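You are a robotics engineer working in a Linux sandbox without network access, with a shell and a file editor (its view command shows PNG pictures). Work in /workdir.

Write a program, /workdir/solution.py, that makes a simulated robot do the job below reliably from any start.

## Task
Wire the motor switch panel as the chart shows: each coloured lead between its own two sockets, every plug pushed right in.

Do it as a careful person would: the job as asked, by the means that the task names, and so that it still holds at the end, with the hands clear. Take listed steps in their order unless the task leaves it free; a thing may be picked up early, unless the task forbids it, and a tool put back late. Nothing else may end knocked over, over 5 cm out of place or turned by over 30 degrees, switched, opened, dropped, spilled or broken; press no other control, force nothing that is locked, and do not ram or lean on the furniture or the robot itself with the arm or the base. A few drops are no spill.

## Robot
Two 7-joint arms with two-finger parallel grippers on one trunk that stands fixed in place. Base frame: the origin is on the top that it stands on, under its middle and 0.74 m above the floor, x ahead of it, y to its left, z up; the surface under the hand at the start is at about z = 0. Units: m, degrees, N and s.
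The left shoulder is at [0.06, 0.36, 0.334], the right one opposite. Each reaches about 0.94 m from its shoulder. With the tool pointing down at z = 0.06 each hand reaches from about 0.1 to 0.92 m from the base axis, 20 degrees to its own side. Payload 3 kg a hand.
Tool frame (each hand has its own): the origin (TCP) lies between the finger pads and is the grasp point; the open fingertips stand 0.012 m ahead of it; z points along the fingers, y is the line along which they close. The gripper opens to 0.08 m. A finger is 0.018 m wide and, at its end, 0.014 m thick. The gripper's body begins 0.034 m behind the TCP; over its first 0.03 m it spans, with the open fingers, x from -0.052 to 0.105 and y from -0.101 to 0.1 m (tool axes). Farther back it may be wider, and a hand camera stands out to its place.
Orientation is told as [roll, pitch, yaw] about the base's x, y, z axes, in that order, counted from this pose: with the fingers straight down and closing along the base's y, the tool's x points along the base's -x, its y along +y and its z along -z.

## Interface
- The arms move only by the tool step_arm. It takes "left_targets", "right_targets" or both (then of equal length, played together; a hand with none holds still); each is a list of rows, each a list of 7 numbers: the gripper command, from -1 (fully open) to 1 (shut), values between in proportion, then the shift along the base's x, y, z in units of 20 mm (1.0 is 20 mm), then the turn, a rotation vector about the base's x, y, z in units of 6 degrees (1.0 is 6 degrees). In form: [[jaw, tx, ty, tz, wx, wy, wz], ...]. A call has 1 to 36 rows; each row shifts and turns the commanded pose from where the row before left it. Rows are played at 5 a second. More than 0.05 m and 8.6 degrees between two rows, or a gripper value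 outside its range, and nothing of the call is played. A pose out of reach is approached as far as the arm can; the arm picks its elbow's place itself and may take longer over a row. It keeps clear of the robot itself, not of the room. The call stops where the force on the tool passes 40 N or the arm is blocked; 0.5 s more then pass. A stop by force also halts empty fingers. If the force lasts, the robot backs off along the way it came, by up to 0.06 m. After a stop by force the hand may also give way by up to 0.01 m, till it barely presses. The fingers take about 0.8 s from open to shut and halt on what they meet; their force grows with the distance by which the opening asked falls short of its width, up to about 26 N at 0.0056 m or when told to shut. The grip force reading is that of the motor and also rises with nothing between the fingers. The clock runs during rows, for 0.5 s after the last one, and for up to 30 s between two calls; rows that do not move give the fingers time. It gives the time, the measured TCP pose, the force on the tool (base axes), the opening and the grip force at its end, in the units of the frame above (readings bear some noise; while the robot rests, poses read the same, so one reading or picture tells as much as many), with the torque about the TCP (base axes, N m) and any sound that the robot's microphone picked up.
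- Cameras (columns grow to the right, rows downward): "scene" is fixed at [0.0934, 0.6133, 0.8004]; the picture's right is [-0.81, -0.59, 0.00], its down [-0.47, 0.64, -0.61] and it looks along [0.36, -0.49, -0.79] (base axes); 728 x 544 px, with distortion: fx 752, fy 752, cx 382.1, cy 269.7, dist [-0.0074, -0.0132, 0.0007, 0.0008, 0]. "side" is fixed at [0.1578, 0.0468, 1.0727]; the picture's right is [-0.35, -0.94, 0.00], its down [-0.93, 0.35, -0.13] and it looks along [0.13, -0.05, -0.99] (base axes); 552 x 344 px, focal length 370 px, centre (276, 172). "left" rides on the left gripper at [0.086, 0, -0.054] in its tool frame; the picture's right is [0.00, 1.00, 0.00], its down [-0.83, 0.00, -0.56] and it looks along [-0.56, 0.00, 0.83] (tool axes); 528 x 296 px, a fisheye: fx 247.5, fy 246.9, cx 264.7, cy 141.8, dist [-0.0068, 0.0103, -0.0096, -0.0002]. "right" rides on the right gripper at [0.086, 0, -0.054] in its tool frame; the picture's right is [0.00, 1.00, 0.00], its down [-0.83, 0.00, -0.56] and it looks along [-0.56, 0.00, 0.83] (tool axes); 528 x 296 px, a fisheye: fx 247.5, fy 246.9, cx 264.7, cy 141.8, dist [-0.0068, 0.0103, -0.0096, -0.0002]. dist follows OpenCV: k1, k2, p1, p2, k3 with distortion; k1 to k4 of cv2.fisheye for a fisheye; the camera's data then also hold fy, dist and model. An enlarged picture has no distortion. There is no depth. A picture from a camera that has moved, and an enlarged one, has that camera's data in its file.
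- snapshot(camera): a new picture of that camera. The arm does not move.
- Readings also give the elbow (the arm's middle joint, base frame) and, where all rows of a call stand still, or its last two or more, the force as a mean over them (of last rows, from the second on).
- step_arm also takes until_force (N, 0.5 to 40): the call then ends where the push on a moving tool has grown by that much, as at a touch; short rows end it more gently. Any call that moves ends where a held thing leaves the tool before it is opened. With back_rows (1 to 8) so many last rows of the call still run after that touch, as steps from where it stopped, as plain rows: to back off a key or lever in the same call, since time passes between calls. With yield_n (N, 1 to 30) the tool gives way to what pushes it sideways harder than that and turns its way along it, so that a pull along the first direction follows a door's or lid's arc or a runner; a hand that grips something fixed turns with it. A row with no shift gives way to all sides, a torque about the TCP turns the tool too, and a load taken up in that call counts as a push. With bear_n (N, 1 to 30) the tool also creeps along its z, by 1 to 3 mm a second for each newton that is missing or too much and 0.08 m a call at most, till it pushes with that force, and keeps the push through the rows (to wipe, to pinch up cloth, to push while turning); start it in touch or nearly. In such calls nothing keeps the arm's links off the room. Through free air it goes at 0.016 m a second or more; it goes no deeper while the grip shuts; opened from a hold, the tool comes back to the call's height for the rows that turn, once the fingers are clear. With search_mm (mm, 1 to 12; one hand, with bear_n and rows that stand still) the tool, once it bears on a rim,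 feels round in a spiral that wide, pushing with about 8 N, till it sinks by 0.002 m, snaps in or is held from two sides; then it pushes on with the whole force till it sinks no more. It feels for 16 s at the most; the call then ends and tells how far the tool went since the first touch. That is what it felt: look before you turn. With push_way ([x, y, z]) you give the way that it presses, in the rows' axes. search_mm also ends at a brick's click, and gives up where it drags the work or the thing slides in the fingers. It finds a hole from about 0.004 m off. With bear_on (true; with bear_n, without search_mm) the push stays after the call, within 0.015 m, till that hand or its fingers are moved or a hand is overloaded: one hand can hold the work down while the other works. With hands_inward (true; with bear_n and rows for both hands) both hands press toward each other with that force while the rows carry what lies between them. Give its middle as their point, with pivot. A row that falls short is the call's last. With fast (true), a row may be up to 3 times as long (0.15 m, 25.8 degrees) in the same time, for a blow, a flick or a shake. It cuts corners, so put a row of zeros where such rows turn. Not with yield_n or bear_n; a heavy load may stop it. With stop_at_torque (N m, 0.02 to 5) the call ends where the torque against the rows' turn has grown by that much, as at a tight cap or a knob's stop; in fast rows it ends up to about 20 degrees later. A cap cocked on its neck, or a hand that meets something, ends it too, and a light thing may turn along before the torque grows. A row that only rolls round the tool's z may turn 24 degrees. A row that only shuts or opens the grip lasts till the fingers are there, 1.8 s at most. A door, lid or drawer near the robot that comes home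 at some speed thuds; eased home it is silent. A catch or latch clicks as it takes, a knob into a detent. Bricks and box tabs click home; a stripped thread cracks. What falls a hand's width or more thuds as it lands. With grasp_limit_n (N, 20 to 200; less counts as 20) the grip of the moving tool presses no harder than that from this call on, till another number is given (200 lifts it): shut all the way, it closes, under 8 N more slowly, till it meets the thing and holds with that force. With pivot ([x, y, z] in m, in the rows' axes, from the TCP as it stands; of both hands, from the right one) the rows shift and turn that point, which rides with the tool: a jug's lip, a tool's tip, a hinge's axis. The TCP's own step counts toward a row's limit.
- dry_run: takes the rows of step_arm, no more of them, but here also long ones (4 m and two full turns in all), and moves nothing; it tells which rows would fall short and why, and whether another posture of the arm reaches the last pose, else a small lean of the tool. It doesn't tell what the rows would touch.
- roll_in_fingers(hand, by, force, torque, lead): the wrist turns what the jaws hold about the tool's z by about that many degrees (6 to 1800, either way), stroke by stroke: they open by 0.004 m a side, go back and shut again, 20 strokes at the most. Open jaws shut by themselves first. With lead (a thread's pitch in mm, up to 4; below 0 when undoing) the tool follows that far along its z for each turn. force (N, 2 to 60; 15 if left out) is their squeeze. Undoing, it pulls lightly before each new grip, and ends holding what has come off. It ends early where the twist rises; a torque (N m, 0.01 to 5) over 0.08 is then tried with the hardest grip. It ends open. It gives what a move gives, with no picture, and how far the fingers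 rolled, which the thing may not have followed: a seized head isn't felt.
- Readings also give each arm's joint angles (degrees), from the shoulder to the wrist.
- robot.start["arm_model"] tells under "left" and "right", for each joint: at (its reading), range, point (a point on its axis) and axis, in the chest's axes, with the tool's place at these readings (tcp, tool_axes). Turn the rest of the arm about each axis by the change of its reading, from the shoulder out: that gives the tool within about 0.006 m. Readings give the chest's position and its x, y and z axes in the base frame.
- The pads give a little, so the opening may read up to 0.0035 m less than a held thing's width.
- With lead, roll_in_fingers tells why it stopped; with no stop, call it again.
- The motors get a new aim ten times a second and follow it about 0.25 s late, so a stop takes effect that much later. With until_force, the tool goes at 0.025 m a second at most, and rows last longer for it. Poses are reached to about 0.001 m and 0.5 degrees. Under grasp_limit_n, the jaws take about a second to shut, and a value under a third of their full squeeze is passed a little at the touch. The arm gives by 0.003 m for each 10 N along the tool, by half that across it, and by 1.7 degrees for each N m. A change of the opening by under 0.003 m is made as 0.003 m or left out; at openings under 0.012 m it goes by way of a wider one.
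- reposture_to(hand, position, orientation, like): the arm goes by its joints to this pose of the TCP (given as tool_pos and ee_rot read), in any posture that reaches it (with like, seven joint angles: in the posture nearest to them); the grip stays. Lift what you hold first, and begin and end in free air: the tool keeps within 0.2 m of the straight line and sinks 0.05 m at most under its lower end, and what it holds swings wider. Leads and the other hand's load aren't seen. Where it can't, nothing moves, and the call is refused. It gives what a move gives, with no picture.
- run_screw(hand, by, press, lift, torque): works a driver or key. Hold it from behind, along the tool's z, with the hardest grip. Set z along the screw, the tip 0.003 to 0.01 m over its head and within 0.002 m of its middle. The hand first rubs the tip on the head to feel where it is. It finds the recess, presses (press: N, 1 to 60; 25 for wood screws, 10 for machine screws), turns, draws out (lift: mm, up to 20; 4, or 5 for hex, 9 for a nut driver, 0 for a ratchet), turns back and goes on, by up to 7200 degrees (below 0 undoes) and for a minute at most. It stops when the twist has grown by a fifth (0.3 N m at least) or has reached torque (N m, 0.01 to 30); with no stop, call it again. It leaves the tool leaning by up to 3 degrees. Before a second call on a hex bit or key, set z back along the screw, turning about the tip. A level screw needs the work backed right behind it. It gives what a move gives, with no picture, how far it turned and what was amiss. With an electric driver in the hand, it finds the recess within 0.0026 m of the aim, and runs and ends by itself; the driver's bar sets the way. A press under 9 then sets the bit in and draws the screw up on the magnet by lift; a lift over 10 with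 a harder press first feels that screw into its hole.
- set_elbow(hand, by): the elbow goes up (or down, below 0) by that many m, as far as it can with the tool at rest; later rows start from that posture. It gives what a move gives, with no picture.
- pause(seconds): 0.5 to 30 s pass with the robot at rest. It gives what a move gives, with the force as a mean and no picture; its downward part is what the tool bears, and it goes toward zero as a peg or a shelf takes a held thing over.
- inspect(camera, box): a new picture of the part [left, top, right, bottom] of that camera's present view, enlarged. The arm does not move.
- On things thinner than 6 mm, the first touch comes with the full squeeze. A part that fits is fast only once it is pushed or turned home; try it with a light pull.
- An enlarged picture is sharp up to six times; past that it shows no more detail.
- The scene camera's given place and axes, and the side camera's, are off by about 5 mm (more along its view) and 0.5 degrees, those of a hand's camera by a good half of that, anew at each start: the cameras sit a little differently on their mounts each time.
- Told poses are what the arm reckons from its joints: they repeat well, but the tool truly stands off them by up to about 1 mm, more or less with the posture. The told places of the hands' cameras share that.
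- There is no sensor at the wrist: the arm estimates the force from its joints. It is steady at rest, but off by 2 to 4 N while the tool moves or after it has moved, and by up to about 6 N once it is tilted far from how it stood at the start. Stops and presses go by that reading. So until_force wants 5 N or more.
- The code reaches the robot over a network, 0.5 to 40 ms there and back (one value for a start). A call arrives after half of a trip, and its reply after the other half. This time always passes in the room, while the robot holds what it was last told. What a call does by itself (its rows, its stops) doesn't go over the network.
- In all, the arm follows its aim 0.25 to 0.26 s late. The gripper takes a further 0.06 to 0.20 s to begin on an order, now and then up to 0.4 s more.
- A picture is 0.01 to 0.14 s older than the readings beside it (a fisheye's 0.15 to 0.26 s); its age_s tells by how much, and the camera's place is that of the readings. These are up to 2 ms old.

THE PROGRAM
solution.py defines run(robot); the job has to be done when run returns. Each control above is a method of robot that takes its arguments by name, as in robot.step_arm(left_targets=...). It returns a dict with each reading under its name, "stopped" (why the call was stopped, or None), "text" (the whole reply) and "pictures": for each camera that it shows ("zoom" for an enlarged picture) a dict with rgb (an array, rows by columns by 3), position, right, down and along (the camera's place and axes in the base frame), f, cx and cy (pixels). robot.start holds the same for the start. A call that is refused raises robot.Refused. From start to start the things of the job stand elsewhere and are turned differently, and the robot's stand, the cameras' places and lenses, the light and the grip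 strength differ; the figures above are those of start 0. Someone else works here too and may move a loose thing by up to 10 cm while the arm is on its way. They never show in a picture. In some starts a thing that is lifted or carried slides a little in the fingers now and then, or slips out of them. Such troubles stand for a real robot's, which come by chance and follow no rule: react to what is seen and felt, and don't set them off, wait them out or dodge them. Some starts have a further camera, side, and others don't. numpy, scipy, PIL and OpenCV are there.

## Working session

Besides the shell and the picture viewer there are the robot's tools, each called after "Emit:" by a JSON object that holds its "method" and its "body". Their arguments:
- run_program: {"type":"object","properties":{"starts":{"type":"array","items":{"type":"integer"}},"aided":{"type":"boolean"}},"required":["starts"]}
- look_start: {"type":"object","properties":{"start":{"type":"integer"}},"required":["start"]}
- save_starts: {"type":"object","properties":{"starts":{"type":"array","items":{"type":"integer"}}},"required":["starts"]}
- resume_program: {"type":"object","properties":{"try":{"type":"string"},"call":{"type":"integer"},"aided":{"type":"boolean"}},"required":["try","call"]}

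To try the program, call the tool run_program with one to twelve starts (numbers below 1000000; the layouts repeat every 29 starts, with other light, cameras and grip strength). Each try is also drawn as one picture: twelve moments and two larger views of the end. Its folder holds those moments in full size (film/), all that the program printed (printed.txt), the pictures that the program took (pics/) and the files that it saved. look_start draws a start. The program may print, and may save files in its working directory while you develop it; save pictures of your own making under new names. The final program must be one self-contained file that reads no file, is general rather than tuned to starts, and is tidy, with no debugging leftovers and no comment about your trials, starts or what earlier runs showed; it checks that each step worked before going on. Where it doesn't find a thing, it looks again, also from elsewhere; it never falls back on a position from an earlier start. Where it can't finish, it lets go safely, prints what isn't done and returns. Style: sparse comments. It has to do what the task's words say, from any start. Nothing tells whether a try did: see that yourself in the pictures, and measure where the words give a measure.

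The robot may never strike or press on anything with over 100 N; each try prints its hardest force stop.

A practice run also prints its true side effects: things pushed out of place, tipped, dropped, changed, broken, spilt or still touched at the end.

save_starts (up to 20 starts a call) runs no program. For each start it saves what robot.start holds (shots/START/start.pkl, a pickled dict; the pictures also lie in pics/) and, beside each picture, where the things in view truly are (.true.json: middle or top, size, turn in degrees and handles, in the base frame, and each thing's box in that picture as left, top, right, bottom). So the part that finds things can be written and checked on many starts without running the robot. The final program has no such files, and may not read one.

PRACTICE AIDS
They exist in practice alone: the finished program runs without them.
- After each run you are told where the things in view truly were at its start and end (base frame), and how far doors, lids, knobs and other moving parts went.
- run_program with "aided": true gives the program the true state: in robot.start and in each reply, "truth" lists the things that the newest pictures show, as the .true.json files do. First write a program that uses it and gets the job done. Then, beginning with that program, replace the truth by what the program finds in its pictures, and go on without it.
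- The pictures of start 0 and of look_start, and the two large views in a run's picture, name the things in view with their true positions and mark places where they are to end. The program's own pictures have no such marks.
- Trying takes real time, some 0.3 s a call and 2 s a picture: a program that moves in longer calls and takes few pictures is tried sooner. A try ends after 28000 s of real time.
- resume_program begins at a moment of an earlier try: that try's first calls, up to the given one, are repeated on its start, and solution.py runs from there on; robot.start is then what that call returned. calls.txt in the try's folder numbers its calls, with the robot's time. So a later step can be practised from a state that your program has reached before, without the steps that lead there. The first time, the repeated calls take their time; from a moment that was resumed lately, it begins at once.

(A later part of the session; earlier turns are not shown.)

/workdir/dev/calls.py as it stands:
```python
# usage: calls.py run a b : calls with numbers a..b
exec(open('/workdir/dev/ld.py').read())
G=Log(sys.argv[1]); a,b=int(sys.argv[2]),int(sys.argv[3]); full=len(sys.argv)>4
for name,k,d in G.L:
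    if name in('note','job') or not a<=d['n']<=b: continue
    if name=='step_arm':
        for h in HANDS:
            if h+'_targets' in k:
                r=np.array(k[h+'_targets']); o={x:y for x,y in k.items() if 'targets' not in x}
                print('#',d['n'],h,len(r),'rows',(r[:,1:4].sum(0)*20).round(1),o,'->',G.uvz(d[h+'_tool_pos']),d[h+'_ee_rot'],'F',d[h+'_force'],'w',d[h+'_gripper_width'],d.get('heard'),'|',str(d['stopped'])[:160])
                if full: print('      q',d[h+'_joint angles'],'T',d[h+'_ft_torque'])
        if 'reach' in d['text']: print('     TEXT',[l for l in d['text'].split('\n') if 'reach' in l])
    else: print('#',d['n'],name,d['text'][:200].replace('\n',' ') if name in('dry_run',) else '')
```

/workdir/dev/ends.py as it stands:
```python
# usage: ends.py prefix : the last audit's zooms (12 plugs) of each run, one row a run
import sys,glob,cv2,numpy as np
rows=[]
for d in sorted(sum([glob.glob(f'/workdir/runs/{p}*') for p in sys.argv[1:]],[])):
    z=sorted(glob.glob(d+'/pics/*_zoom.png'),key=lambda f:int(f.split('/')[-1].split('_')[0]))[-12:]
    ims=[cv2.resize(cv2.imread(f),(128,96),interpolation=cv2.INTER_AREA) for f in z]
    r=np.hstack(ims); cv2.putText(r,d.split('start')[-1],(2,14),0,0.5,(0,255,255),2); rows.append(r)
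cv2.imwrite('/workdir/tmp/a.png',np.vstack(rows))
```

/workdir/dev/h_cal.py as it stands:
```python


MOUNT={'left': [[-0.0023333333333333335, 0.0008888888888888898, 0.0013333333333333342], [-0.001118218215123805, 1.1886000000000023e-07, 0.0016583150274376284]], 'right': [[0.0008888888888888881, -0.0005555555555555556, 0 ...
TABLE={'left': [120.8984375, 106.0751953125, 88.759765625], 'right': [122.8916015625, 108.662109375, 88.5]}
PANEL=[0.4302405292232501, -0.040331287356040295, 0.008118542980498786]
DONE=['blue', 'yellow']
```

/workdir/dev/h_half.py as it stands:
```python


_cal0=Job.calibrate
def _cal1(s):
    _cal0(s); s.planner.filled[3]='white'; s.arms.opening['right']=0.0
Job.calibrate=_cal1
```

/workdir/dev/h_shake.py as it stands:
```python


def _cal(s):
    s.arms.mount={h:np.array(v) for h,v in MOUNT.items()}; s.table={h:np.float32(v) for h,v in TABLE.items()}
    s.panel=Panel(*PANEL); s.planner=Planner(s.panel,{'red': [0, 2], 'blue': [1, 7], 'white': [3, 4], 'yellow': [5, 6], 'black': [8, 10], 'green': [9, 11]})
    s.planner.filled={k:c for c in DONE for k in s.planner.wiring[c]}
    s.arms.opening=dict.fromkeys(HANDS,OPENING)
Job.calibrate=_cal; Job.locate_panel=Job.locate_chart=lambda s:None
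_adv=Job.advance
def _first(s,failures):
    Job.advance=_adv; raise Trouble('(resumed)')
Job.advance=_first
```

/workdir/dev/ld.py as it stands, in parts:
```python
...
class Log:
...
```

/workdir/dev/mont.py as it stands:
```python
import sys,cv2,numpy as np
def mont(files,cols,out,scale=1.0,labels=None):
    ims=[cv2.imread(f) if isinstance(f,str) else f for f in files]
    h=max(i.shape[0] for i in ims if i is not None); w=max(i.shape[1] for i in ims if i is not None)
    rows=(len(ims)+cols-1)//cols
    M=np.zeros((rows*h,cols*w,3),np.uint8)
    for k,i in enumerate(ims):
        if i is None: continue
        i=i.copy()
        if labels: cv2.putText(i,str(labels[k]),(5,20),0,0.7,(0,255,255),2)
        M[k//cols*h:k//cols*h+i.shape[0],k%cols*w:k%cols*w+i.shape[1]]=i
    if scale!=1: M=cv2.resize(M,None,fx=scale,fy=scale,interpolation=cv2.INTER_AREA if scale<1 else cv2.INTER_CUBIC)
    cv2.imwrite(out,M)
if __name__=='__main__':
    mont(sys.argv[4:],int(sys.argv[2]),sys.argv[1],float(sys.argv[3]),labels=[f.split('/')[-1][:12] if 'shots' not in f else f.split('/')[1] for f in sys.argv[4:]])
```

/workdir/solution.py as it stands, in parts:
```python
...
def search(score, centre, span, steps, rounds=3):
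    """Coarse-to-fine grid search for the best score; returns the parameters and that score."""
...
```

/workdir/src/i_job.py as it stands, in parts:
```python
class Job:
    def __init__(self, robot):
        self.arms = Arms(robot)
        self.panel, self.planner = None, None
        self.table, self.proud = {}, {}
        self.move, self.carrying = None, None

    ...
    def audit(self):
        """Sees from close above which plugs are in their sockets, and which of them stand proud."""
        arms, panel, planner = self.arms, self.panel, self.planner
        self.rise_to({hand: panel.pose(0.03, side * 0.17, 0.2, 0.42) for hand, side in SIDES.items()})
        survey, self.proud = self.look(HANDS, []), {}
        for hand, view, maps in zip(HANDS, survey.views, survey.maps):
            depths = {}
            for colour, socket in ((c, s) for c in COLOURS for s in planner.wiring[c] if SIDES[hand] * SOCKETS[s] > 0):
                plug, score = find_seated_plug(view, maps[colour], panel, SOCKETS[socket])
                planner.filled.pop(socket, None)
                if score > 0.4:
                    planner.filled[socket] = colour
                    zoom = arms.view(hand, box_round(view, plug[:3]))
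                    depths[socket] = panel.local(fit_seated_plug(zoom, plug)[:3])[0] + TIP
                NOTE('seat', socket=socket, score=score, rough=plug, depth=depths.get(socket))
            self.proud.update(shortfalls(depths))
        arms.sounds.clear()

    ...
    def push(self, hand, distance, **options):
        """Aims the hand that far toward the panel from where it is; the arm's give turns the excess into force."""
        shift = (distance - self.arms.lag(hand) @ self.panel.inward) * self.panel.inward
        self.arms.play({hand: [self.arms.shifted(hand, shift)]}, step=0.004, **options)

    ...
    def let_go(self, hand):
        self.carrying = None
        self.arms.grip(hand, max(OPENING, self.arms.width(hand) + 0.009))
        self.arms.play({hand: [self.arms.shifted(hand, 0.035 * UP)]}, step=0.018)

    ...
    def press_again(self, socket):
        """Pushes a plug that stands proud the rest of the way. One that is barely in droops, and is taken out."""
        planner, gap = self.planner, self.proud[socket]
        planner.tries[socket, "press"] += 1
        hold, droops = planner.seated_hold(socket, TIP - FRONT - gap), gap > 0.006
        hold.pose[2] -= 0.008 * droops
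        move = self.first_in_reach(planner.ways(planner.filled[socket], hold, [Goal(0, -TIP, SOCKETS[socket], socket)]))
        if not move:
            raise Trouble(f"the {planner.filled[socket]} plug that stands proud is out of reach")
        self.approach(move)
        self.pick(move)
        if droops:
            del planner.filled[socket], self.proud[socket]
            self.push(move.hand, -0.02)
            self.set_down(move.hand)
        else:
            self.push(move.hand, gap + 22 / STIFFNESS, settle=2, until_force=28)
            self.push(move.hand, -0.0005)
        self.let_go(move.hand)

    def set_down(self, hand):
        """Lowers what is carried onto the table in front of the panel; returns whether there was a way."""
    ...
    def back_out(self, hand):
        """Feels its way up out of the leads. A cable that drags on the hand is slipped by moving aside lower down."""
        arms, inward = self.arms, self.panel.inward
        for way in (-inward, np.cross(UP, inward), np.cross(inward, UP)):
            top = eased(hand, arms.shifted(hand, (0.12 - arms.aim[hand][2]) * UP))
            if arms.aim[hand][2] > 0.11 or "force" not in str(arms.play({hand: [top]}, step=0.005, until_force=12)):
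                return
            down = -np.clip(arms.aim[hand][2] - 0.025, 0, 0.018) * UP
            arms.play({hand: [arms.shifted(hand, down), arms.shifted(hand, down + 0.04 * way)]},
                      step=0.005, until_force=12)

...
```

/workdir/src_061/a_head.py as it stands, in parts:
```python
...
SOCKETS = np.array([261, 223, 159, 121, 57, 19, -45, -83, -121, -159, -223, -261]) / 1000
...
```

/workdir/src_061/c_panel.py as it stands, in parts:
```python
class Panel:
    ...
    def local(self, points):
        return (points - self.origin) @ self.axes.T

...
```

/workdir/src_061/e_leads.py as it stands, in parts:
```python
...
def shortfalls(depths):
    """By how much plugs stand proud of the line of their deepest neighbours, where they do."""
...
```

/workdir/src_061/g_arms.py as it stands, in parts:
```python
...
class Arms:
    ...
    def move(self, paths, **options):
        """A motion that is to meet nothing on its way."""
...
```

```bash
cd /workdir && grep -n -A14 "^def shortfalls" src/*.py; cat dev/ld.py | head -50; python3 - <<'E'
import sys; sys.argv=['x']
exec(open('/workdir/dev/ld.py').read())
G=Log('066_start687026')
for name,t,d in G.L:
    if name=='note' and t=='seat': print(d['socket'],round(d['score'],2),d['depth'] and round(d['depth']*1000,2))
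E
python3 dev/calls.py 066_start687026 1 12 | cut -c1-230
```

```text
src/e_leads.py:152:def shortfalls(depths):
src/e_leads.py-153-    """By how much plugs stand proud of the line of their deepest neighbours, where they do."""
src/e_leads.py-154-    vs, values = SOCKETS[list(depths)], np.array(list(depths.values()))
src/e_leads.py-155-    if len(depths) < 4:
src/e_leads.py-156-        gaps = TIP - FRONT - 0.002 - values
src/e_leads.py-157-    else:
src/e_leads.py-158-        tilted = [values - slope * vs for slope in np.linspace(-0.012, 0.012, 49)]
src/e_leads.py-159-        gaps = min((line.max() - line for line in tilted), key=sum)
src/e_leads.py-160-    return {socket: gap for socket, gap in zip(depths, gaps) if gap > 0.0011}
src/e_leads.py-161-
src/e_leads.py-162-
import sys,glob,pickle,time; sys.path.insert(0,'/workdir/dev')
from mont import mont
DEBUG=[]
exec(''.join(open(f).read() for f in sorted(glob.glob('/workdir/src/*.py'))))
np.set_printoptions(precision=2,suppress=True,linewidth=170)
def rot(rpy): return attitude(*np.radians(rpy)[::-1])
S9=(0,4,5,7,8,16,19,24,25,26,27,28)
def save(f,rgb): cv2.imwrite(f,np.ascontiguousarray(np.clip(rgb,0,255).astype(np.uint8)[...,::-1]) if rgb.ndim==3 else np.clip(rgb,0,255).astype(np.uint8))
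def bgr(rgb): return np.ascontiguousarray(np.clip(rgb,0,255).astype(np.uint8)[...,::-1])
def load9(s):
    L=pickle.load(open(f'/workdir/runs/009_start{s}/log.pkl','rb')); off={}
    def tool(k,h): st=L[k][1]['state']; return np.array(st[h+'_tool_pos']),rot(st[h+'_ee_rot'])
    for k,h in enumerate(HANDS): off[h]=mount_error(View(L[k][1]['pictures'][h]),*tool(k,h))
    def view(k):
        h=list(L[k][1]['pictures'])[0]; return View(L[k][1]['pictures'][h],tool(k,h)[1]@off[h][0],tool(k,h)[1]@off[h][1])
    return L,view,tool,off
class Log:
    def __init__(s,run):
        s.L=pickle.load(open(f'/workdir/runs/{run}/log.pkl','rb')); s.job=s.L[-1][2]; s.panel=Panel(*s.job['panel']); s.pics=[]; st=None
        for i,(name,k,d) in enumerate(s.L):
            if name in('step_arm','pause','reposture_to'): st=d
            if name in('snapshot','inspect'): s.pics.append((i,name,k['camera'],d,st))
    def frame(s,st,h): return np.array(st[h+'_tool_pos']),rot(st[h+'_ee_rot'])
    def view(s,p):
        i,name,h,d,st=p; pic=dict(list(d['pictures'].values())[0]); pic['rgb']=cv2.imdecode(pic['jpg'],1)
        return View(pic,*s.job['mount'][h]@s.frame(st,h)[1].T)
    def uvz(s,p): return (s.panel.local(np.array(p[:3]))*1000).round(1)
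    def truth(s,d,col): return [f"{s.uvz(t['centre']).round(0)}y{t['yaw']+90:.0f}t{t['tilt']}" for t in d.get('truth',[]) if t['name']==col+' plug']
    def story(s,verbose=False):
        col=None; last=None; prev=None
        for i,(name,k,d) in enumerate(s.L):
            if name!='note' and name!='job': last=d
            if name=='step_arm': st=d
            if name=='step_arm' and (d['stopped'] and 'until_force' not in k or d.get('heard') not in (None,'snap')): print('     #',d['n'],'STOP/heard',str(d['stopped'])[:90],d.get('heard'))
            if name=='note':
                if k=='plan':
                    col=d['colour']; hand=d['hand']
                    nxt=next((e[1] for e in s.L[i+1:] if e[0]=='note'),None); again=prev=='plan'
                    if nxt!='plan' or again and 0: print(f"#{last['n']} t={st['time_s']:.0f}",col,'park' if d['park'] else f"-> {d['socket']}",hand,d.get('kind'),s.uvz(d['plug'])[:2].round(0),round(np.degrees(d['plug'][3])),'hand',round(np.degrees(d['grasp'][3])),d['grasp'][4],'goal',s.uvz(d['goal'])[:2].round(0) if d['park'] else '','side',d.get('side'),'cost',round(float(d.get('cost',0)),1))
                    elif again: print(f"#{last['n']} t={st['time_s']:.0f}",col,'park' if d['park'] else f"-> {d['socket']}",hand,d.get('kind'),s.uvz(d['plug'])[:2].round(0),round(np.degrees(d['plug'][3])),'hand',round(np.degrees(d['grasp'][3])),d['grasp'][4],'goal',s.uvz(d['goal'])[:2].round(0) if d['park'] else '','side',d.get('side'),'cost',round(float(d.get('cost',0)),1))
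                elif k=='fit':
                    p,ax=d['frame']; e=(d['plug'][:3]-p-ax@d['held'][0])*1000
                    T=[t for t in last.get('truth',[]) if t['name']==col+' plug']; tr=''
                    if T: t=min(T,key=lambda t:np.linalg.norm(t['centre']-d['plug'][:3])); tr=f"err {(d['plug'][:3]-t['centre'])*1000} tilt {t['tilt']} yaw {t['yaw']+90:.0f}"
                    if verbose or abs(d['plug'][4])>0.04 or d['quality']<0.55 or d['clarity']<0.15 or abs(e[0])>5: print(f"     #{last['n']} fit d={e.round(1)} rise {np.degrees(d['plug'][4]):.1f} q {d['quality']:.2f} ring {(s.uvz(d['ring'])-[0,SOCKETS[d['socket']]*1000,50])[1:].round(1)} {d['clarity']:.2f}",tr)
                elif k=='near':
                    if verbose: print('     near',s.uvz(d['plug']),round(np.degrees(d['plug'][3])),'grasp',s.uvz(d['grasp']),round(np.degrees(d['grasp'][3])))
                elif k in('enter','push','search'): (verbose or k=='search' or k=='push' and not d['snapped']) and print('      ',k,round(d['depth']*1000,1),d.get('snapped',''),'F',st[hand+'_force'],'w',st[hand+'_gripper_width'])
                elif k=='cover': pass
                elif k=='seat': print(f"       seat {d['socket']} {d['score']:.2f} rough {s.uvz(d['rough'])[0]+26:.1f} depth {(d['depth'] or 0)*1000:.2f}") if verbose else None
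0 0.78 17.66
2 0.87 17.0
1 0.72 17.33
3 0.67 16.25
4 0.71 15.75
5 0.75 15.17
7 0.77 15.84
6 0.79 16.17
8 0.94 15.92
10 0.72 15.26
9 0.76 15.34
11 0.81 14.76
# 1 right 1 rows [0. 0. 0.] {} -> [-50.8  29.7  16.4] [-0.1, -14.7, 1.8] F [-0.6, -0.3, 0.1] w 0.0198 None | None
# 2 right 2 rows [ 0.  0. 35.] {} -> [-49.6  28.9  50.2] [0.0, -14.6, 1.7] F [0.5, -1.1, -1.3] w 0.0202 None | None
# 3 right 14 rows [ 0.   0.  68.8] {'until_force': 12} -> [-49.   28.6  63.5] [0.0, -14.6, 1.8] F [3.5, -1.7, -6.9] w 0.0202 None | stopped in row 6 (right hand): the force on the tool changed by as much as was asked; the commande
# 4 right 12 rows [-40.   -0.3 -18. ] {'until_force': 12} -> [-89.9  30.2  47.6] [-0.1, -14.7, 1.8] F [2.4, -1.1, 1.2] w 0.0202 None | None
# 5 right 15 rows [ 0.   0.  74.5] {'until_force': 12} -> [-90.2  29.8 122.4] [-0.1, -14.7, 1.8] F [1.4, -2.0, -0.3] w 0.0202 None | None
# 6 left 13 rows [ 108.9 -320.6  -34.3] {} -> [ -0.1 359.7 299.4] [-0.1, 24.1, 0.5] F [-1.7, 2.5, 1.6] w 0.0198 None | None
# 6 right 13 rows [  92.2 -387.9  180. ] {} -> [  -1.  -358.3  302.8] [0.2, 24.2, 0.7] F [0.8, -0.6, 2.5] w 0.0202 None | None
# 7 left 1 rows [0. 0. 0.] {} -> [ -0.2 359.8 299.4] [-0.1, 24.1, 0.5] F [-1.6, 2.3, 1.6] w 0.0 None | None
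# 8 left 1 rows [0. 0. 0.] {} -> [ -0.2 360.2 300.2] [-0.1, 24.1, 0.5] F [-1.7, 1.9, 1.6] w 0.0198 None | None
# 9 right 1 rows [0. 0. 0.] {} -> [  -1.1 -358.8  302.7] [0.1, 24.3, 0.6] F [0.7, -0.4, 2.5] w 0.0 None | None
# 10 right 1 rows [0. 0. 0.] {} -> [  -1.1 -358.8  302.7] [0.1, 24.3, 0.6] F [0.6, -0.4, 2.5] w 0.0198 None | None
# 11 snapshot 
# 12 snapshot 
```

```bash
cd /workdir && python3 - <<'E'
p='src/i_job.py'; s=open(p).read()
def rep(a,b):
    global s
    assert s.count(a)==1,a; s=s.replace(a,b)
rep("        self.table, self.proud = {}, {}\n","        self.table, self.proud, self.tugged = {}, {}, set()\n")
rep('''        """Sees from close above which plugs are in their sockets, and which of them stand proud."""''',
    '''        """Sees from close above which plugs are in their sockets, and which stand proud. A tugged one counts as that."""''')
rep("            self.proud.update(shortfalls(depths))\n","            self.proud.update({**dict.fromkeys(self.tugged & set(depths), 0.001), **shortfalls(depths)})\n")
rep('''            self.push(move.hand, -0.0005)
        self.let_go(move.hand)
''','''            self.push(move.hand, -0.0005)
        self.tugged.discard(socket)
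        self.let_go(move.hand)
''')
rep('''                return
            down = -np.clip''','''                return
            v = self.panel.local(arms.aim[hand][:3])[1]
            self.tugged.update(socket for socket in self.planner.filled if abs(SOCKETS[socket] - v) < 0.04)
            down = -np.clip''')
open(p,'w').write(s)
E
awk 'length>120{print FILENAME": "FNR": "length}' src/*.py | head; bash dev/build.sh dev/h_cal.py dev/h_shake.py dev/h_half.py
```

```text
src/i_job.py: 91: 121
src/i_job.py: 117: 243
src/i_job.py: 192: 161
1546 solution.py
```

Emit:
{"method": "resume_program", "body": {"try": "063_start687026", "call": 347}}

```text
start 687026: the program ran to its end; ended at 953 s after 299 calls; force stops 0; side effects: none; picture: runs/067_start687026/film.png
truly, at the start (base frame, m): yellow link lead middle [0.249, 0.244, 0.003]; yellow plug middle [0.334, 0.249, 0.006], turned -102.0 degrees; yellow plug middle [0.324, 0.204, 0.006], turned -102.0 degrees; green link lead middle [0.249, 0.019, 0.006]; green plug middle [0.335, 0.007, 0.006], turned -110.0 degrees; green plug middle [0.318, -0.025, 0.006], turned -105.0 degrees; blue link lead middle [0.27, -0.051, 0.003]; blue plug middle [0.366, 0.063, 0.006], turned -86.0 degrees; blue plug middle [0.379, -0.152, 0.006], turned -86.0 degrees; red link lead middle [0.287, -0.251, 0.003]; red plug middle [0.361, -0.208, 0.006], turned -76.0 degrees; red plug middle [0.372, -0.253, 0.006], turned -76.0 degrees; black link lead middle [0.224, -0.34, 0.003]; black plug middle [0.304, -0.308, 0.006], turned -83.0 degrees; black plug middle [0.309, -0.353, 0.006], turned -83.0 degrees; white link lead middle [0.375, 0.331, 0.003]
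truly, at the end (base frame, m): yellow link lead middle [0.355, -0.055, 0.028]; yellow plug middle [0.42, -0.022, 0.05], turned -91.0 degrees; yellow plug middle [0.42, -0.086, 0.05], turned -90.0 degrees; green link lead middle [0.353, -0.249, 0.036]; green plug middle [0.42, -0.302, 0.05], turned -90.0 degrees; green plug middle [0.42, -0.2, 0.05], turned -89.0 degrees; blue link lead middle [0.345, 0.027, 0.022]; blue plug middle [0.42, 0.182, 0.05], turned -90.0 degrees; blue plug middle [0.42, -0.124, 0.05], turned -90.0 degrees; red link lead middle [0.354, 0.166, 0.037]; red plug middle [0.42, 0.118, 0.05], turned -90.0 degrees; red plug middle [0.42, 0.22, 0.05], turned -90.0 degrees; black link lead middle [0.343, -0.212, 0.034]; black plug middle [0.42, -0.162, 0.05], turned -90.0 degrees; black plug middle [0.42, -0.264, 0.05], turned -90.0 degrees; white link lead middle [0.345, 0.039, 0.031]
Trying again: (resumed)
Trying again: the fingers met something beside the white lead
Trying again: the white lead is not between the pads
Trying again: the fingers met something beside the white lead
All six leads are wired and every plug is right in.
```

```bash
cd /workdir && python3 - <<'E'
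p='src/i_job.py'; s=open(p).read()
a='''"""Sees from close above which plugs are in their sockets, and which stand proud. A tugged one counts as that."""'''
b='''"""Sees from close above which plugs are in their sockets, and which of them stand proud or were tugged."""'''
assert a in s; open(p,'w').write(s.replace(a,b))
E
bash dev/final.sh && cp solution.py tmp/final_068.py && rm -rf src_068 && cp -r src src_068 && diff tmp/final_061.py solution.py
python3 - <<'E'
import os,re,random
used={int(m.group(1)) for d in os.listdir('/workdir/runs') if (m:=re.search(r'start(\d+)$',d))}
random.seed(68); res=list(range(29)); random.shuffle(res); out=[]
for r in res:
    while True:
        n=random.randrange(40,34000)*29+r
        if n not in used: break
    out.append(n)
print(out[:10],out[10:20],out[20:],sep='\n')
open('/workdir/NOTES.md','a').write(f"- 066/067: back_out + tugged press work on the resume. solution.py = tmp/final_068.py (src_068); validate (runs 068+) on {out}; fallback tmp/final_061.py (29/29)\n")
E
```

```text
1488 lines; longest 120
unused: []
False False False
1067c1067
<         self.table, self.proud = {}, {}
---
>         self.table, self.proud, self.tugged = {}, {}, set()
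1153c1153
<         """Sees from close above which plugs are in their sockets, and which of them stand proud."""
---
>         """Sees from close above which plugs are in their sockets, and which of them stand proud or were tugged."""
1166c1166
<             self.proud.update(shortfalls(depths))
---
>             self.proud.update({**dict.fromkeys(self.tugged & set(depths), 0.001), **shortfalls(depths)})
1376a1377
>         self.tugged.discard(socket)
1407a1409,1421
>     def back_out(self, hand):
>         """Feels its way up out of the leads. A cable that drags on the hand is slipped by moving aside lower down."""
>         arms, inward = self.arms, self.panel.inward
>         for way in (-inward, np.cross(UP, inward), np.cross(inward, UP)):
>             top = eased(hand, arms.shifted(hand, (0.12 - arms.aim[hand][2]) * UP))
>             if arms.aim[hand][2] > 0.11 or "force" not in str(arms.play({hand: [top]}, step=0.005, until_force=12)):
>                 return
>             v = self.panel.local(arms.aim[hand][:3])[1]
>             self.tugged.update(socket for socket in self.planner.filled if abs(SOCKETS[socket] - v) < 0.04)
>             down = -np.clip(arms.aim[hand][2] - 0.025, 0, 0.018) * UP
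>             arms.play({hand: [arms.shifted(hand, down), arms.shifted(hand, down + 0.04 * way)]},
>                       step=0.005, until_force=12)
> 
1409c1423
<         """Sets down whatever is carried and opens the hands."""
---
>         """Sets down whatever is carried, opens the hands and gets them clear of the leads."""
1416a1431
>             self.back_out(hand)
[372021, 365947, 10205, 807132, 838773, 714166, 242567, 48479, 282779, 658707]
[274509, 236284, 22999, 908372, 726119, 545807, 153362, 381445, 805461, 811172]
[730314, 783714, 233788, 485550, 793717, 337733, 80613, 63031, 781892]
```

Emit:
{"method": "run_program", "body": {"starts": [372021,365947,10205,807132,838773,714166,242567,48479,282779,658707]}}

```text
start 372021: the program ran to its end; ended at 520 s after 340 calls; force stops 0; side effects: none; picture: runs/068_start372021/film.png
truly, at the start (base frame, m): yellow link lead middle [0.232, 0.2, 0.003]; yellow plug middle [0.314, 0.222, 0.006], turned -90.0 degrees; yellow plug middle [0.314, 0.176, 0.006], turned -90.0 degrees; green link lead middle [0.243, 0.123, 0.003]; green plug middle [0.327, 0.142, 0.006], turned -93.0 degrees; green plug middle [0.325, 0.096, 0.006], turned -93.0 degrees; blue link lead middle [0.215, -0.07, 0.003]; blue plug middle [0.295, 0.056, 0.006], turned -79.0 degrees; blue plug middle [0.336, -0.155, 0.006], turned -79.0 degrees; red link lead middle [0.258, -0.238, 0.003]; red plug middle [0.333, -0.199, 0.006], turned -78.0 degrees; red plug middle [0.343, -0.244, 0.006], turned -78.0 degrees; black link lead middle [0.249, -0.331, 0.003]; black plug middle [0.325, -0.292, 0.006], turned -78.0 degrees; black plug middle [0.335, -0.337, 0.006], turned -78.0 degrees; white link lead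 middle [0.353, 0.327, 0.003]
truly, at the end (base frame, m): yellow link lead middle [0.34, -0.054, 0.034]; yellow plug middle [0.42, -0.022, 0.05], turned -90.0 degrees; yellow plug middle [0.42, -0.086, 0.05], turned -90.0 degrees; green link lead middle [0.352, -0.249, 0.036]; green plug middle [0.42, -0.302, 0.05], turned -91.0 degrees; green plug middle [0.42, -0.2, 0.05], turned -90.0 degrees; blue link lead middle [0.342, 0.029, 0.027]; blue plug middle [0.42, 0.182, 0.05], turned -90.0 degrees; blue plug middle [0.42, -0.124, 0.05], turned -90.0 degrees; red link lead middle [0.353, 0.167, 0.038]; red plug middle [0.42, 0.118, 0.05], turned -91.0 degrees; red plug middle [0.42, 0.22, 0.05], turned -90.0 degrees; black link lead middle [0.343, -0.212, 0.034]; black plug middle [0.42, -0.162, 0.05], turned -90.0 degrees; black plug middle [0.42, -0.264, 0.05], turned -90.0 degrees; white link lead middle [0.343, 0.047, 0.029]
All six leads are wired and every plug is right in.

start 365947: the program ran to its end; ended at 545 s after 358 calls; force stops 0; side effects: none; picture: runs/068_start365947/film.png
truly, at the start (base frame, m): yellow link lead middle [0.173, 0.109, 0.003]; yellow plug middle [0.258, 0.12, 0.006], turned -98.0 degrees; yellow plug middle [0.251, 0.075, 0.006], turned -98.0 degrees; green link lead middle [0.294, 0.051, 0.003]; green plug middle [0.378, 0.076, 0.006], turned -97.0 degrees; green plug middle [0.373, 0.03, 0.006], turned -97.0 degrees; blue link lead middle [0.233, -0.175, 0.003]; blue plug middle [0.317, -0.053, 0.006], turned -82.0 degrees; blue plug middle [0.35, -0.265, 0.006], turned -81.0 degrees; red link lead middle [0.196, -0.173, 0.006]; red plug middle [0.283, -0.181, 0.006], turned -110.0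 degrees; red plug middle [0.262, -0.225, 0.006], turned -110.0 degrees; black link lead middle [0.257, -0.374, 0.003]; black plug middle [0.341, -0.392, 0.006], turned -118.0 degrees; black plug middle [0.32, -0.433, 0.006], turned -118.0 degrees; white link lead middle [0.365, 0.257, 0.003]
truly, at the end (base frame, m): yellow link lead middle [0.341, -0.154, 0.033]; yellow plug middle [0.42, -0.122, 0.05], turned -90.0 degrees; yellow plug middle [0.42, -0.186, 0.05], turned -90.0 degrees; green link lead middle [0.352, -0.347, 0.035]; green plug middle [0.42, -0.402, 0.05], turned -91.0 degrees; green plug middle [0.42, -0.3, 0.05], turned -89.0 degrees; blue link lead middle [0.346, -0.069, 0.021]; blue plug middle [0.42, 0.082, 0.05], turned -90.0 degrees; blue plug middle [0.42, -0.224, 0.05], turned -90.0 degrees; red link lead middle [0.353, 0.068, 0.036]; red plug middle [0.42, 0.018, 0.05], turned -90.0 degrees; red plug middle [0.42, 0.12, 0.05], turned -90.0 degrees; black link lead middle [0.342, -0.311, 0.036]; black plug middle [0.42, -0.262, 0.05], turned -90.0 degrees; black plug middle [0.42, -0.364, 0.05], turned -89.0 degrees; white link lead middle [0.341, -0.053, 0.031]
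All six leads are wired and every plug is right in.

start 10205: the program ran to its end; ended at 529 s after 351 calls; force stops 0; side effects: none; picture: runs/068_start10205/film.png
truly, at the start (base frame, m): yellow link lead middle [0.24, 0.339, 0.003]; yellow plug middle [0.31, 0.388, 0.006], turned -70.0 degrees; yellow plug middle [0.326, 0.345, 0.006], turned -72.0 degrees; green link lead middle [0.217, 0.286, 0.005]; green plug middle [0.295, 0.262, 0.006], turned -120.0 degrees; green plug middle [0.29, 0.246, 0.006], turned -105.0 degrees; blue link lead middle [0.261, 0.133, 0.003]; blue plug middle [0.375, 0.249, 0.006], turned -93.0 degrees; blue plug middle [0.365, 0.034, 0.006], turned -93.0 degrees; red link lead middle [0.223, -0.033, 0.003]; red plug middle [0.296, 0.012, 0.006], turned -74.0 degrees; red plug middle [0.309, -0.032, 0.006], turned -74.0 degrees; black link lead middle [0.313, -0.247, 0.003]; black plug middle [0.383, -0.197, 0.006], turned -70.0 degrees; black plug middle [0.399, -0.241, 0.006], turned -70.0 degrees; white link lead middle [0.346, 0.532, 0.003]
truly, at the end (base frame, m): yellow link lead middle [0.341, 0.095, 0.032]; yellow plug middle [0.42, 0.128, 0.05], turned -91.0 degrees; yellow plug middle [0.42, 0.064, 0.05], turned -90.0 degrees; green link lead middle [0.353, -0.098, 0.037]; green plug middle [0.42, -0.152, 0.05], turned -90.0 degrees; green plug middle [0.42, -0.05, 0.05], turned -90.0 degrees; blue link lead middle [0.337, 0.172, 0.026]; blue plug middle [0.42, 0.332, 0.05], turned -90.0 degrees; blue plug middle [0.42, 0.026, 0.05], turned -90.0 degrees; red link lead middle [0.352, 0.319, 0.036]; red plug middle [0.42, 0.268, 0.05], turned -91.0 degrees; red plug middle [0.42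, 0.37, 0.05], turned -90.0 degrees; black link lead middle [0.342, -0.062, 0.035]; black plug middle [0.42, -0.012, 0.05], turned -90.0 degrees; black plug middle [0.42, -0.114, 0.05], turned -90.0 degrees; white link lead middle [0.34, 0.198, 0.035]
All six leads are wired and every plug is right in.

start 807132: the program ran to its end; ended at 514 s after 344 calls; force stops 0; side effects: none; picture: runs/068_start807132/film.png
truly, at the start (base frame, m): yellow link lead middle [0.214, 0.219, 0.003]; yellow plug middle [0.299, 0.223, 0.006], turned -102.0 degrees; yellow plug middle [0.29, 0.178, 0.006], turned -102.0 degrees; green link lead middle [0.292, 0.142, 0.003]; green plug middle [0.368, 0.181, 0.006], turned -78.0 degrees; green plug middle [0.377, 0.136, 0.006], turned -78.0 degrees; blue link lead middle [0.255, -0.051, 0.003]; blue plug middle [0.344, 0.068, 0.006], turned -84.0 degrees; blue plug middle [0.369, -0.146, 0.006], turned -84.0 degrees; red link lead middle [0.198, -0.109, 0.004]; red plug middle [0.279, -0.08, 0.006], turned -86.0 degrees; red plug middle [0.281, -0.126, 0.006], turned -85.0 degrees; black link lead middle [0.282, -0.241, 0.003]; black plug middle [0.367, -0.236, 0.006], turned -102.0 degrees; black plug middle [0.358, -0.281, 0.006], turned -101.0 degrees; white link lead middle [0.249, 0.319, 0.003]
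truly, at the end (base frame, m): yellow link lead middle [0.342, -0.056, 0.031]; yellow plug middle [0.42, -0.022, 0.05], turned -90.0 degrees; yellow plug middle [0.42, -0.086, 0.05], turned -90.0 degrees; green link lead middle [0.352, -0.249, 0.036]; green plug middle [0.42, -0.302, 0.05], turned -90.0 degrees; green plug middle [0.42, -0.2, 0.05], turned -89.0 degrees; blue link lead middle [0.342, 0.03, 0.028]; blue plug middle [0.42, 0.182, 0.05], turned -90.0 degrees; blue plug middle [0.42, -0.124, 0.05], turned -90.0 degrees; red link lead middle [0.353, 0.168, 0.036]; red plug middle [0.42, 0.118, 0.05], turned -91.0 degrees; red plug middle [0.42, 0.22, 0.05], turned -90.0 degrees; black link lead middle [0.342, -0.212, 0.035]; black plug middle [0.42, -0.162, 0.05], turned -90.0 degrees; black plug middle [0.42, -0.264, 0.05], turned -90.0 degrees; white link lead middle [0.34, 0.048, 0.035]
All six leads are wired and every plug is right in.

start 838773: the program ran to its end; ended at 481 s after 327 calls; force stops 0; side effects: none; picture: runs/068_start838773/film.png
truly, at the start (base frame, m): yellow link lead middle [0.204, 0.156, 0.003]; yellow plug middle [0.286, 0.182, 0.006], turned -88.0 degrees; yellow plug middle [0.288, 0.137, 0.006], turned -88.0 degrees; green link lead middle [0.284, 0.121, 0.003]; green plug middle [0.356, 0.169, 0.006], turned -72.0 degrees; green plug middle [0.37, 0.125, 0.006], turned -72.0 degrees; blue link lead middle [0.246, -0.076, 0.003]; blue plug middle [0.315, 0.056, 0.006], turned -74.0 degrees; blue plug middle [0.375, -0.15, 0.006], turned -74.0 degrees; red link lead middle [0.252, -0.217, 0.003]; red plug middle [0.335, -0.199, 0.006], turned -94.0 degrees; red plug middle [0.332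, -0.245, 0.006], turned -93.0 degrees; black link lead middle [0.263, -0.382, 0.003]; black plug middle [0.336, -0.338, 0.006], turned -75.0 degrees; black plug middle [0.348, -0.383, 0.006], turned -75.0 degrees; white link lead middle [0.246, 0.283, 0.003]
truly, at the end (base frame, m): yellow link lead middle [0.342, -0.055, 0.03]; yellow plug middle [0.42, -0.022, 0.05], turned -90.0 degrees; yellow plug middle [0.42, -0.086, 0.05], turned -90.0 degrees; green link lead middle [0.352, -0.249, 0.036]; green plug middle [0.42, -0.302, 0.05], turned -91.0 degrees; green plug middle [0.42, -0.2, 0.05], turned -90.0 degrees; blue link lead middle [0.346, 0.03, 0.021]; blue plug middle [0.42, 0.182, 0.05], turned -90.0 degrees; blue plug middle [0.42, -0.124, 0.05], turned -90.0 degrees; red link lead middle [0.353, 0.168, 0.037]; red plug middle [0.42, 0.118, 0.05], turned -90.0 degrees; red plug middle [0.42, 0.22, 0.05], turned -90.0 degrees; black link lead middle [0.342, -0.212, 0.036]; black plug middle [0.42, -0.162, 0.05], turned -90.0 degrees; black plug middle [0.42, -0.264, 0.05], turned -90.0 degrees; white link lead middle [0.34, 0.048, 0.036]
All six leads are wired and every plug is right in.

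start 714166: the program ran to its end; ended at 473 s after 324 calls; force stops 0; side effects: none; picture: runs/068_start714166/film.png
truly, at the start (base frame, m): yellow link lead middle [0.244, 0.133, 0.003]; yellow plug middle [0.314, 0.182, 0.006], turned -70.0 degrees; yellow plug middle [0.33, 0.14, 0.006], turned -70.0 degrees; green link lead middle [0.23, 0.074, 0.003]; green plug middle [0.312, 0.099, 0.006], turned -88.0 degrees; green plug middle [0.313, 0.053, 0.006], turned -89.0 degrees; blue link lead middle [0.218, -0.12, 0.003]; blue plug middle [0.305, 0.0, 0.006], turned -82.0 degrees; blue plug middle [0.334, -0.213, 0.006], turned -82.0 degrees; red link lead middle [0.237, -0.283, 0.003]; red plug middle [0.319, -0.262, 0.006], turned -92.0 degrees; red plug middle [0.318, -0.308, 0.006], turned -91.0 degrees; black link lead middle [0.267, -0.399, 0.003]; black plug middle [0.348, -0.37, 0.006], turned -86.0 degrees; black plug middle [0.352, -0.416, 0.006], turned -85.0 degrees; white link lead middle [0.275, 0.29, 0.003]
truly, at the end (base frame, m): yellow link lead middle [0.341, -0.105, 0.032]; yellow plug middle [0.42, -0.072, 0.05], turned -90.0 degrees; yellow plug middle [0.42, -0.136, 0.05], turned -90.0 degrees; green link lead middle [0.353, -0.299, 0.034]; green plug middle [0.42, -0.352, 0.05], turned -90.0 degrees; green plug middle [0.42, -0.25, 0.05], turned -90.0 degrees; blue link lead middle [0.347, -0.021, 0.02]; blue plug middle [0.42, 0.132, 0.05], turned -90.0 degrees; blue plug middle [0.42, -0.174, 0.05], turned -90.0 degrees; red link lead middle [0.353, 0.118, 0.037]; red plug middle [0.42, 0.068, 0.05], turned -91.0 degrees; red plug middle [0.42, 0.17, 0.05], turned -90.0 degrees; black link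 lead middle [0.342, -0.262, 0.035]; black plug middle [0.42, -0.212, 0.05], turned -90.0 degrees; black plug middle [0.42, -0.314, 0.05], turned -89.0 degrees; white link lead middle [0.34, -0.003, 0.035]
All six leads are wired and every plug is right in.

start 242567: the program ran to its end; ended at 543 s after 360 calls; force stops 0; side effects: none; picture: runs/068_start242567/film.png
truly, at the start (base frame, m): yellow link lead middle [0.279, 0.202, 0.003]; yellow plug middle [0.354, 0.243, 0.006], turned -77.0 degrees; yellow plug middle [0.365, 0.198, 0.006], turned -77.0 degrees; green link lead middle [0.276, 0.123, 0.003]; green plug middle [0.355, 0.156, 0.006], turned -83.0 degrees; green plug middle [0.361, 0.11, 0.006], turned -83.0 degrees; blue link lead middle [0.26, -0.019, 0.003]; blue plug middle [0.376, 0.073, 0.006], turned -98.0 degrees; blue plug middle [0.346, -0.14, 0.006], turned -98.0 degrees; red link lead middle [0.259, -0.2, 0.003]; red plug middle [0.344, -0.2, 0.006], turned -105.0 degrees; red plug middle [0.332, -0.244, 0.006], turned -105.0 degrees; black link lead middle [0.243, -0.292, 0.003]; black plug middle [0.326, -0.314, 0.006], turned -120.0 degrees; black plug middle [0.303, -0.354, 0.006], turned -120.0 degrees; white link lead middle [0.31, 0.3, 0.003]
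truly, at the end (base frame, m): yellow link lead middle [0.341, -0.054, 0.032]; yellow plug middle [0.42, -0.022, 0.05], turned -90.0 degrees; yellow plug middle [0.42, -0.086, 0.05], turned -90.0 degrees; green link lead middle [0.353, -0.249, 0.036]; green plug middle [0.42, -0.302, 0.05], turned -90.0 degrees; green plug middle [0.42, -0.2, 0.05], turned -89.0 degrees; blue link lead middle [0.346, 0.03, 0.02]; blue plug middle [0.42, 0.182, 0.05], turned -89.0 degrees; blue plug middle [0.42, -0.124, 0.05], turned -90.0 degrees; red link lead middle [0.353, 0.167, 0.038]; red plug middle [0.42, 0.118, 0.05], turned -90.0 degrees; red plug middle [0.42, 0.22, 0.05], turned -90.0 degrees; black link lead middle [0.342, -0.212, 0.035]; black plug middle [0.42, -0.162, 0.05], turned -90.0 degrees; black plug middle [0.42, -0.264, 0.05], turned -90.0 degrees; white link lead middle [0.34, 0.046, 0.035]
Trying again: the fingers met something beside the white lead
All six leads are wired and every plug is right in.

start 48479: the program ran to its end; ended at 512 s after 340 calls; force stops 0; side effects: none; picture: runs/068_start48479/film.png
truly, at the start (base frame, m): yellow link lead middle [0.202, 0.213, 0.003]; yellow plug middle [0.286, 0.233, 0.006], turned -92.0 degrees; yellow plug middle [0.284, 0.187, 0.006], turned -92.0 degrees; green link lead middle [0.278, 0.021, 0.003]; green plug middle [0.363, 0.014, 0.006], turned -110.0 degrees; green plug middle [0.348, -0.029, 0.006], turned -110.0 degrees; blue link lead middle [0.223, -0.045, 0.003]; blue plug middle [0.328, 0.061, 0.006], turned -91.0 degrees; blue plug middle [0.324, -0.154, 0.006], turned -91.0 degrees; red link lead middle [0.228, -0.254, 0.003]; red plug middle [0.302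, -0.212, 0.006], turned -76.0 degrees; red plug middle [0.313, -0.257, 0.006], turned -76.0 degrees; black link lead middle [0.255, -0.337, 0.003]; black plug middle [0.34, -0.327, 0.006], turned -99.0 degrees; black plug middle [0.332, -0.373, 0.006], turned -99.0 degrees; white link lead middle [0.374, 0.381, 0.003]
truly, at the end (base frame, m): yellow link lead middle [0.34, -0.053, 0.035]; yellow plug middle [0.42, -0.022, 0.05], turned -90.0 degrees; yellow plug middle [0.42, -0.086, 0.05], turned -90.0 degrees; green link lead middle [0.353, -0.249, 0.035]; green plug middle [0.42, -0.302, 0.05], turned -90.0 degrees; green plug middle [0.42, -0.2, 0.05], turned -90.0 degrees; blue link lead middle [0.341, 0.03, 0.028]; blue plug middle [0.42, 0.182, 0.05], turned -90.0 degrees; blue plug middle [0.42, -0.124, 0.05], turned -90.0 degrees; red link lead middle [0.353, 0.168, 0.038]; red plug middle [0.42, 0.118, 0.05], turned -91.0 degrees; red plug middle [0.42, 0.22, 0.05], turned -90.0 degrees; black link lead middle [0.342, -0.212, 0.035]; black plug middle [0.42, -0.162, 0.05], turned -90.0 degrees; black plug middle [0.42, -0.264, 0.05], turned -90.0 degrees; white link lead middle [0.341, 0.048, 0.031]
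All six leads are wired and every plug is right in.

start 282779: the program ran to its end; ended at 479 s after 321 calls; force stops 0; side effects: none; picture: runs/068_start282779/film.png
truly, at the start (base frame, m): yellow link lead middle [0.267, 0.234, 0.003]; yellow plug middle [0.35, 0.254, 0.006], turned -92.0 degrees; yellow plug middle [0.348, 0.208, 0.006], turned -92.0 degrees; green link lead middle [0.247, 0.145, 0.003]; green plug middle [0.332, 0.151, 0.006], turned -102.0 degrees; green plug middle [0.323, 0.106, 0.006], turned -101.0 degrees; blue link lead middle [0.26, -0.023, 0.003]; blue plug middle [0.379, 0.068, 0.006], turned -99.0 degrees; blue plug middle [0.345, -0.145, 0.006], turned -99.0 degrees; red link lead middle [0.246, -0.251, 0.003]; red plug middle [0.32, -0.208, 0.006], turned -75.0 degrees; red plug middle [0.332, -0.252, 0.006], turned -75.0 degrees; black link lead middle [0.299, -0.327, 0.003]; black plug middle [0.385, -0.325, 0.006], turned -103.0 degrees; black plug middle [0.374, -0.369, 0.006], turned -103.0 degrees; white link lead middle [0.304, 0.38, 0.003]
truly, at the end (base frame, m): yellow link lead middle [0.34, -0.054, 0.035]; yellow plug middle [0.42, -0.022, 0.05], turned -90.0 degrees; yellow plug middle [0.42, -0.086, 0.05], turned -90.0 degrees; green link lead middle [0.352, -0.25, 0.036]; green plug middle [0.42, -0.302, 0.05], turned -90.0 degrees; green plug middle [0.42, -0.2, 0.05], turned -90.0 degrees; blue link lead middle [0.341, 0.03, 0.029]; blue plug middle [0.42, 0.182, 0.05], turned -90.0 degrees; blue plug middle [0.42, -0.124, 0.05], turned -90.0 degrees; red link lead middle [0.353, 0.167, 0.038]; red plug middle [0.42, 0.118, 0.05], turned -90.0 degrees; red plug middle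 [0.42, 0.22, 0.05], turned -90.0 degrees; black link lead middle [0.342, -0.213, 0.036]; black plug middle [0.42, -0.162, 0.05], turned -90.0 degrees; black plug middle [0.42, -0.264, 0.05], turned -90.0 degrees; white link lead middle [0.34, 0.048, 0.035]
All six leads are wired and every plug is right in.

start 658707: the program ran to its end; ended at 481 s after 324 calls; force stops 0; side effects: none; picture: runs/068_start658707/film.png
truly, at the start (base frame, m): yellow link lead middle [0.217, 0.243, 0.003]; yellow plug middle [0.302, 0.249, 0.006], turned -101.0 degrees; yellow plug middle [0.293, 0.204, 0.006], turned -101.0 degrees; green link lead middle [0.161, 0.089, 0.003]; green plug middle [0.229, 0.141, 0.006], turned -68.0 degrees; green plug middle [0.247, 0.099, 0.006], turned -68.0 degrees; blue link lead middle [0.181, -0.048, 0.003]; blue plug middle [0.295, 0.047, 0.006], turned -96.0 degrees; blue plug middle [0.271, -0.166, 0.006], turned -96.0 degrees; red link lead middle [0.223, -0.245, 0.003]; red plug middle [0.303, -0.213, 0.006], turned -84.0 degrees; red plug middle [0.308, -0.258, 0.006], turned -83.0 degrees; black link lead middle [0.225, -0.326, 0.003]; black plug middle [0.31, -0.314, 0.006], turned -98.0 degrees; black plug middle [0.304, -0.36, 0.006], turned -98.0 degrees; white link lead middle [0.245, 0.338, 0.003]
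truly, at the end (base frame, m): yellow link lead middle [0.291, -0.054, 0.031]; yellow plug middle [0.37, -0.022, 0.05], turned -90.0 degrees; yellow plug middle [0.37, -0.086, 0.05], turned -90.0 degrees; green link lead middle [0.303, -0.248, 0.034]; green plug middle [0.37, -0.302, 0.05], turned -90.0 degrees; green plug middle [0.37, -0.2, 0.05], turned -89.0 degrees; blue link lead middle [0.297, 0.03, 0.02]; blue plug middle [0.37, 0.182, 0.05], turned -90.0 degrees; blue plug middle [0.37, -0.124, 0.05], turned -90.0 degrees; red link lead middle [0.304, 0.167, 0.037]; red plug middle [0.37, 0.118, 0.05], turned -91.0 degrees; red plug middle [0.37, 0.22, 0.05], turned -90.0 degrees; black link lead middle [0.293, -0.213, 0.033]; black plug middle [0.37, -0.162, 0.05], turned -90.0 degrees; black plug middle [0.37, -0.264, 0.05], turned -89.0 degrees; white link lead middle [0.29, 0.048, 0.035]
All six leads are wired and every plug is right in.
```

```bash
cd /workdir && cmp solution.py tmp/final_068.py && echo same && ls -d runs/06[89]* runs/07* 2>/dev/null | wc -l && python3 dev/ends.py 068 && cp tmp/a.png tmp/ends_068.png
```

```text
same
10
```

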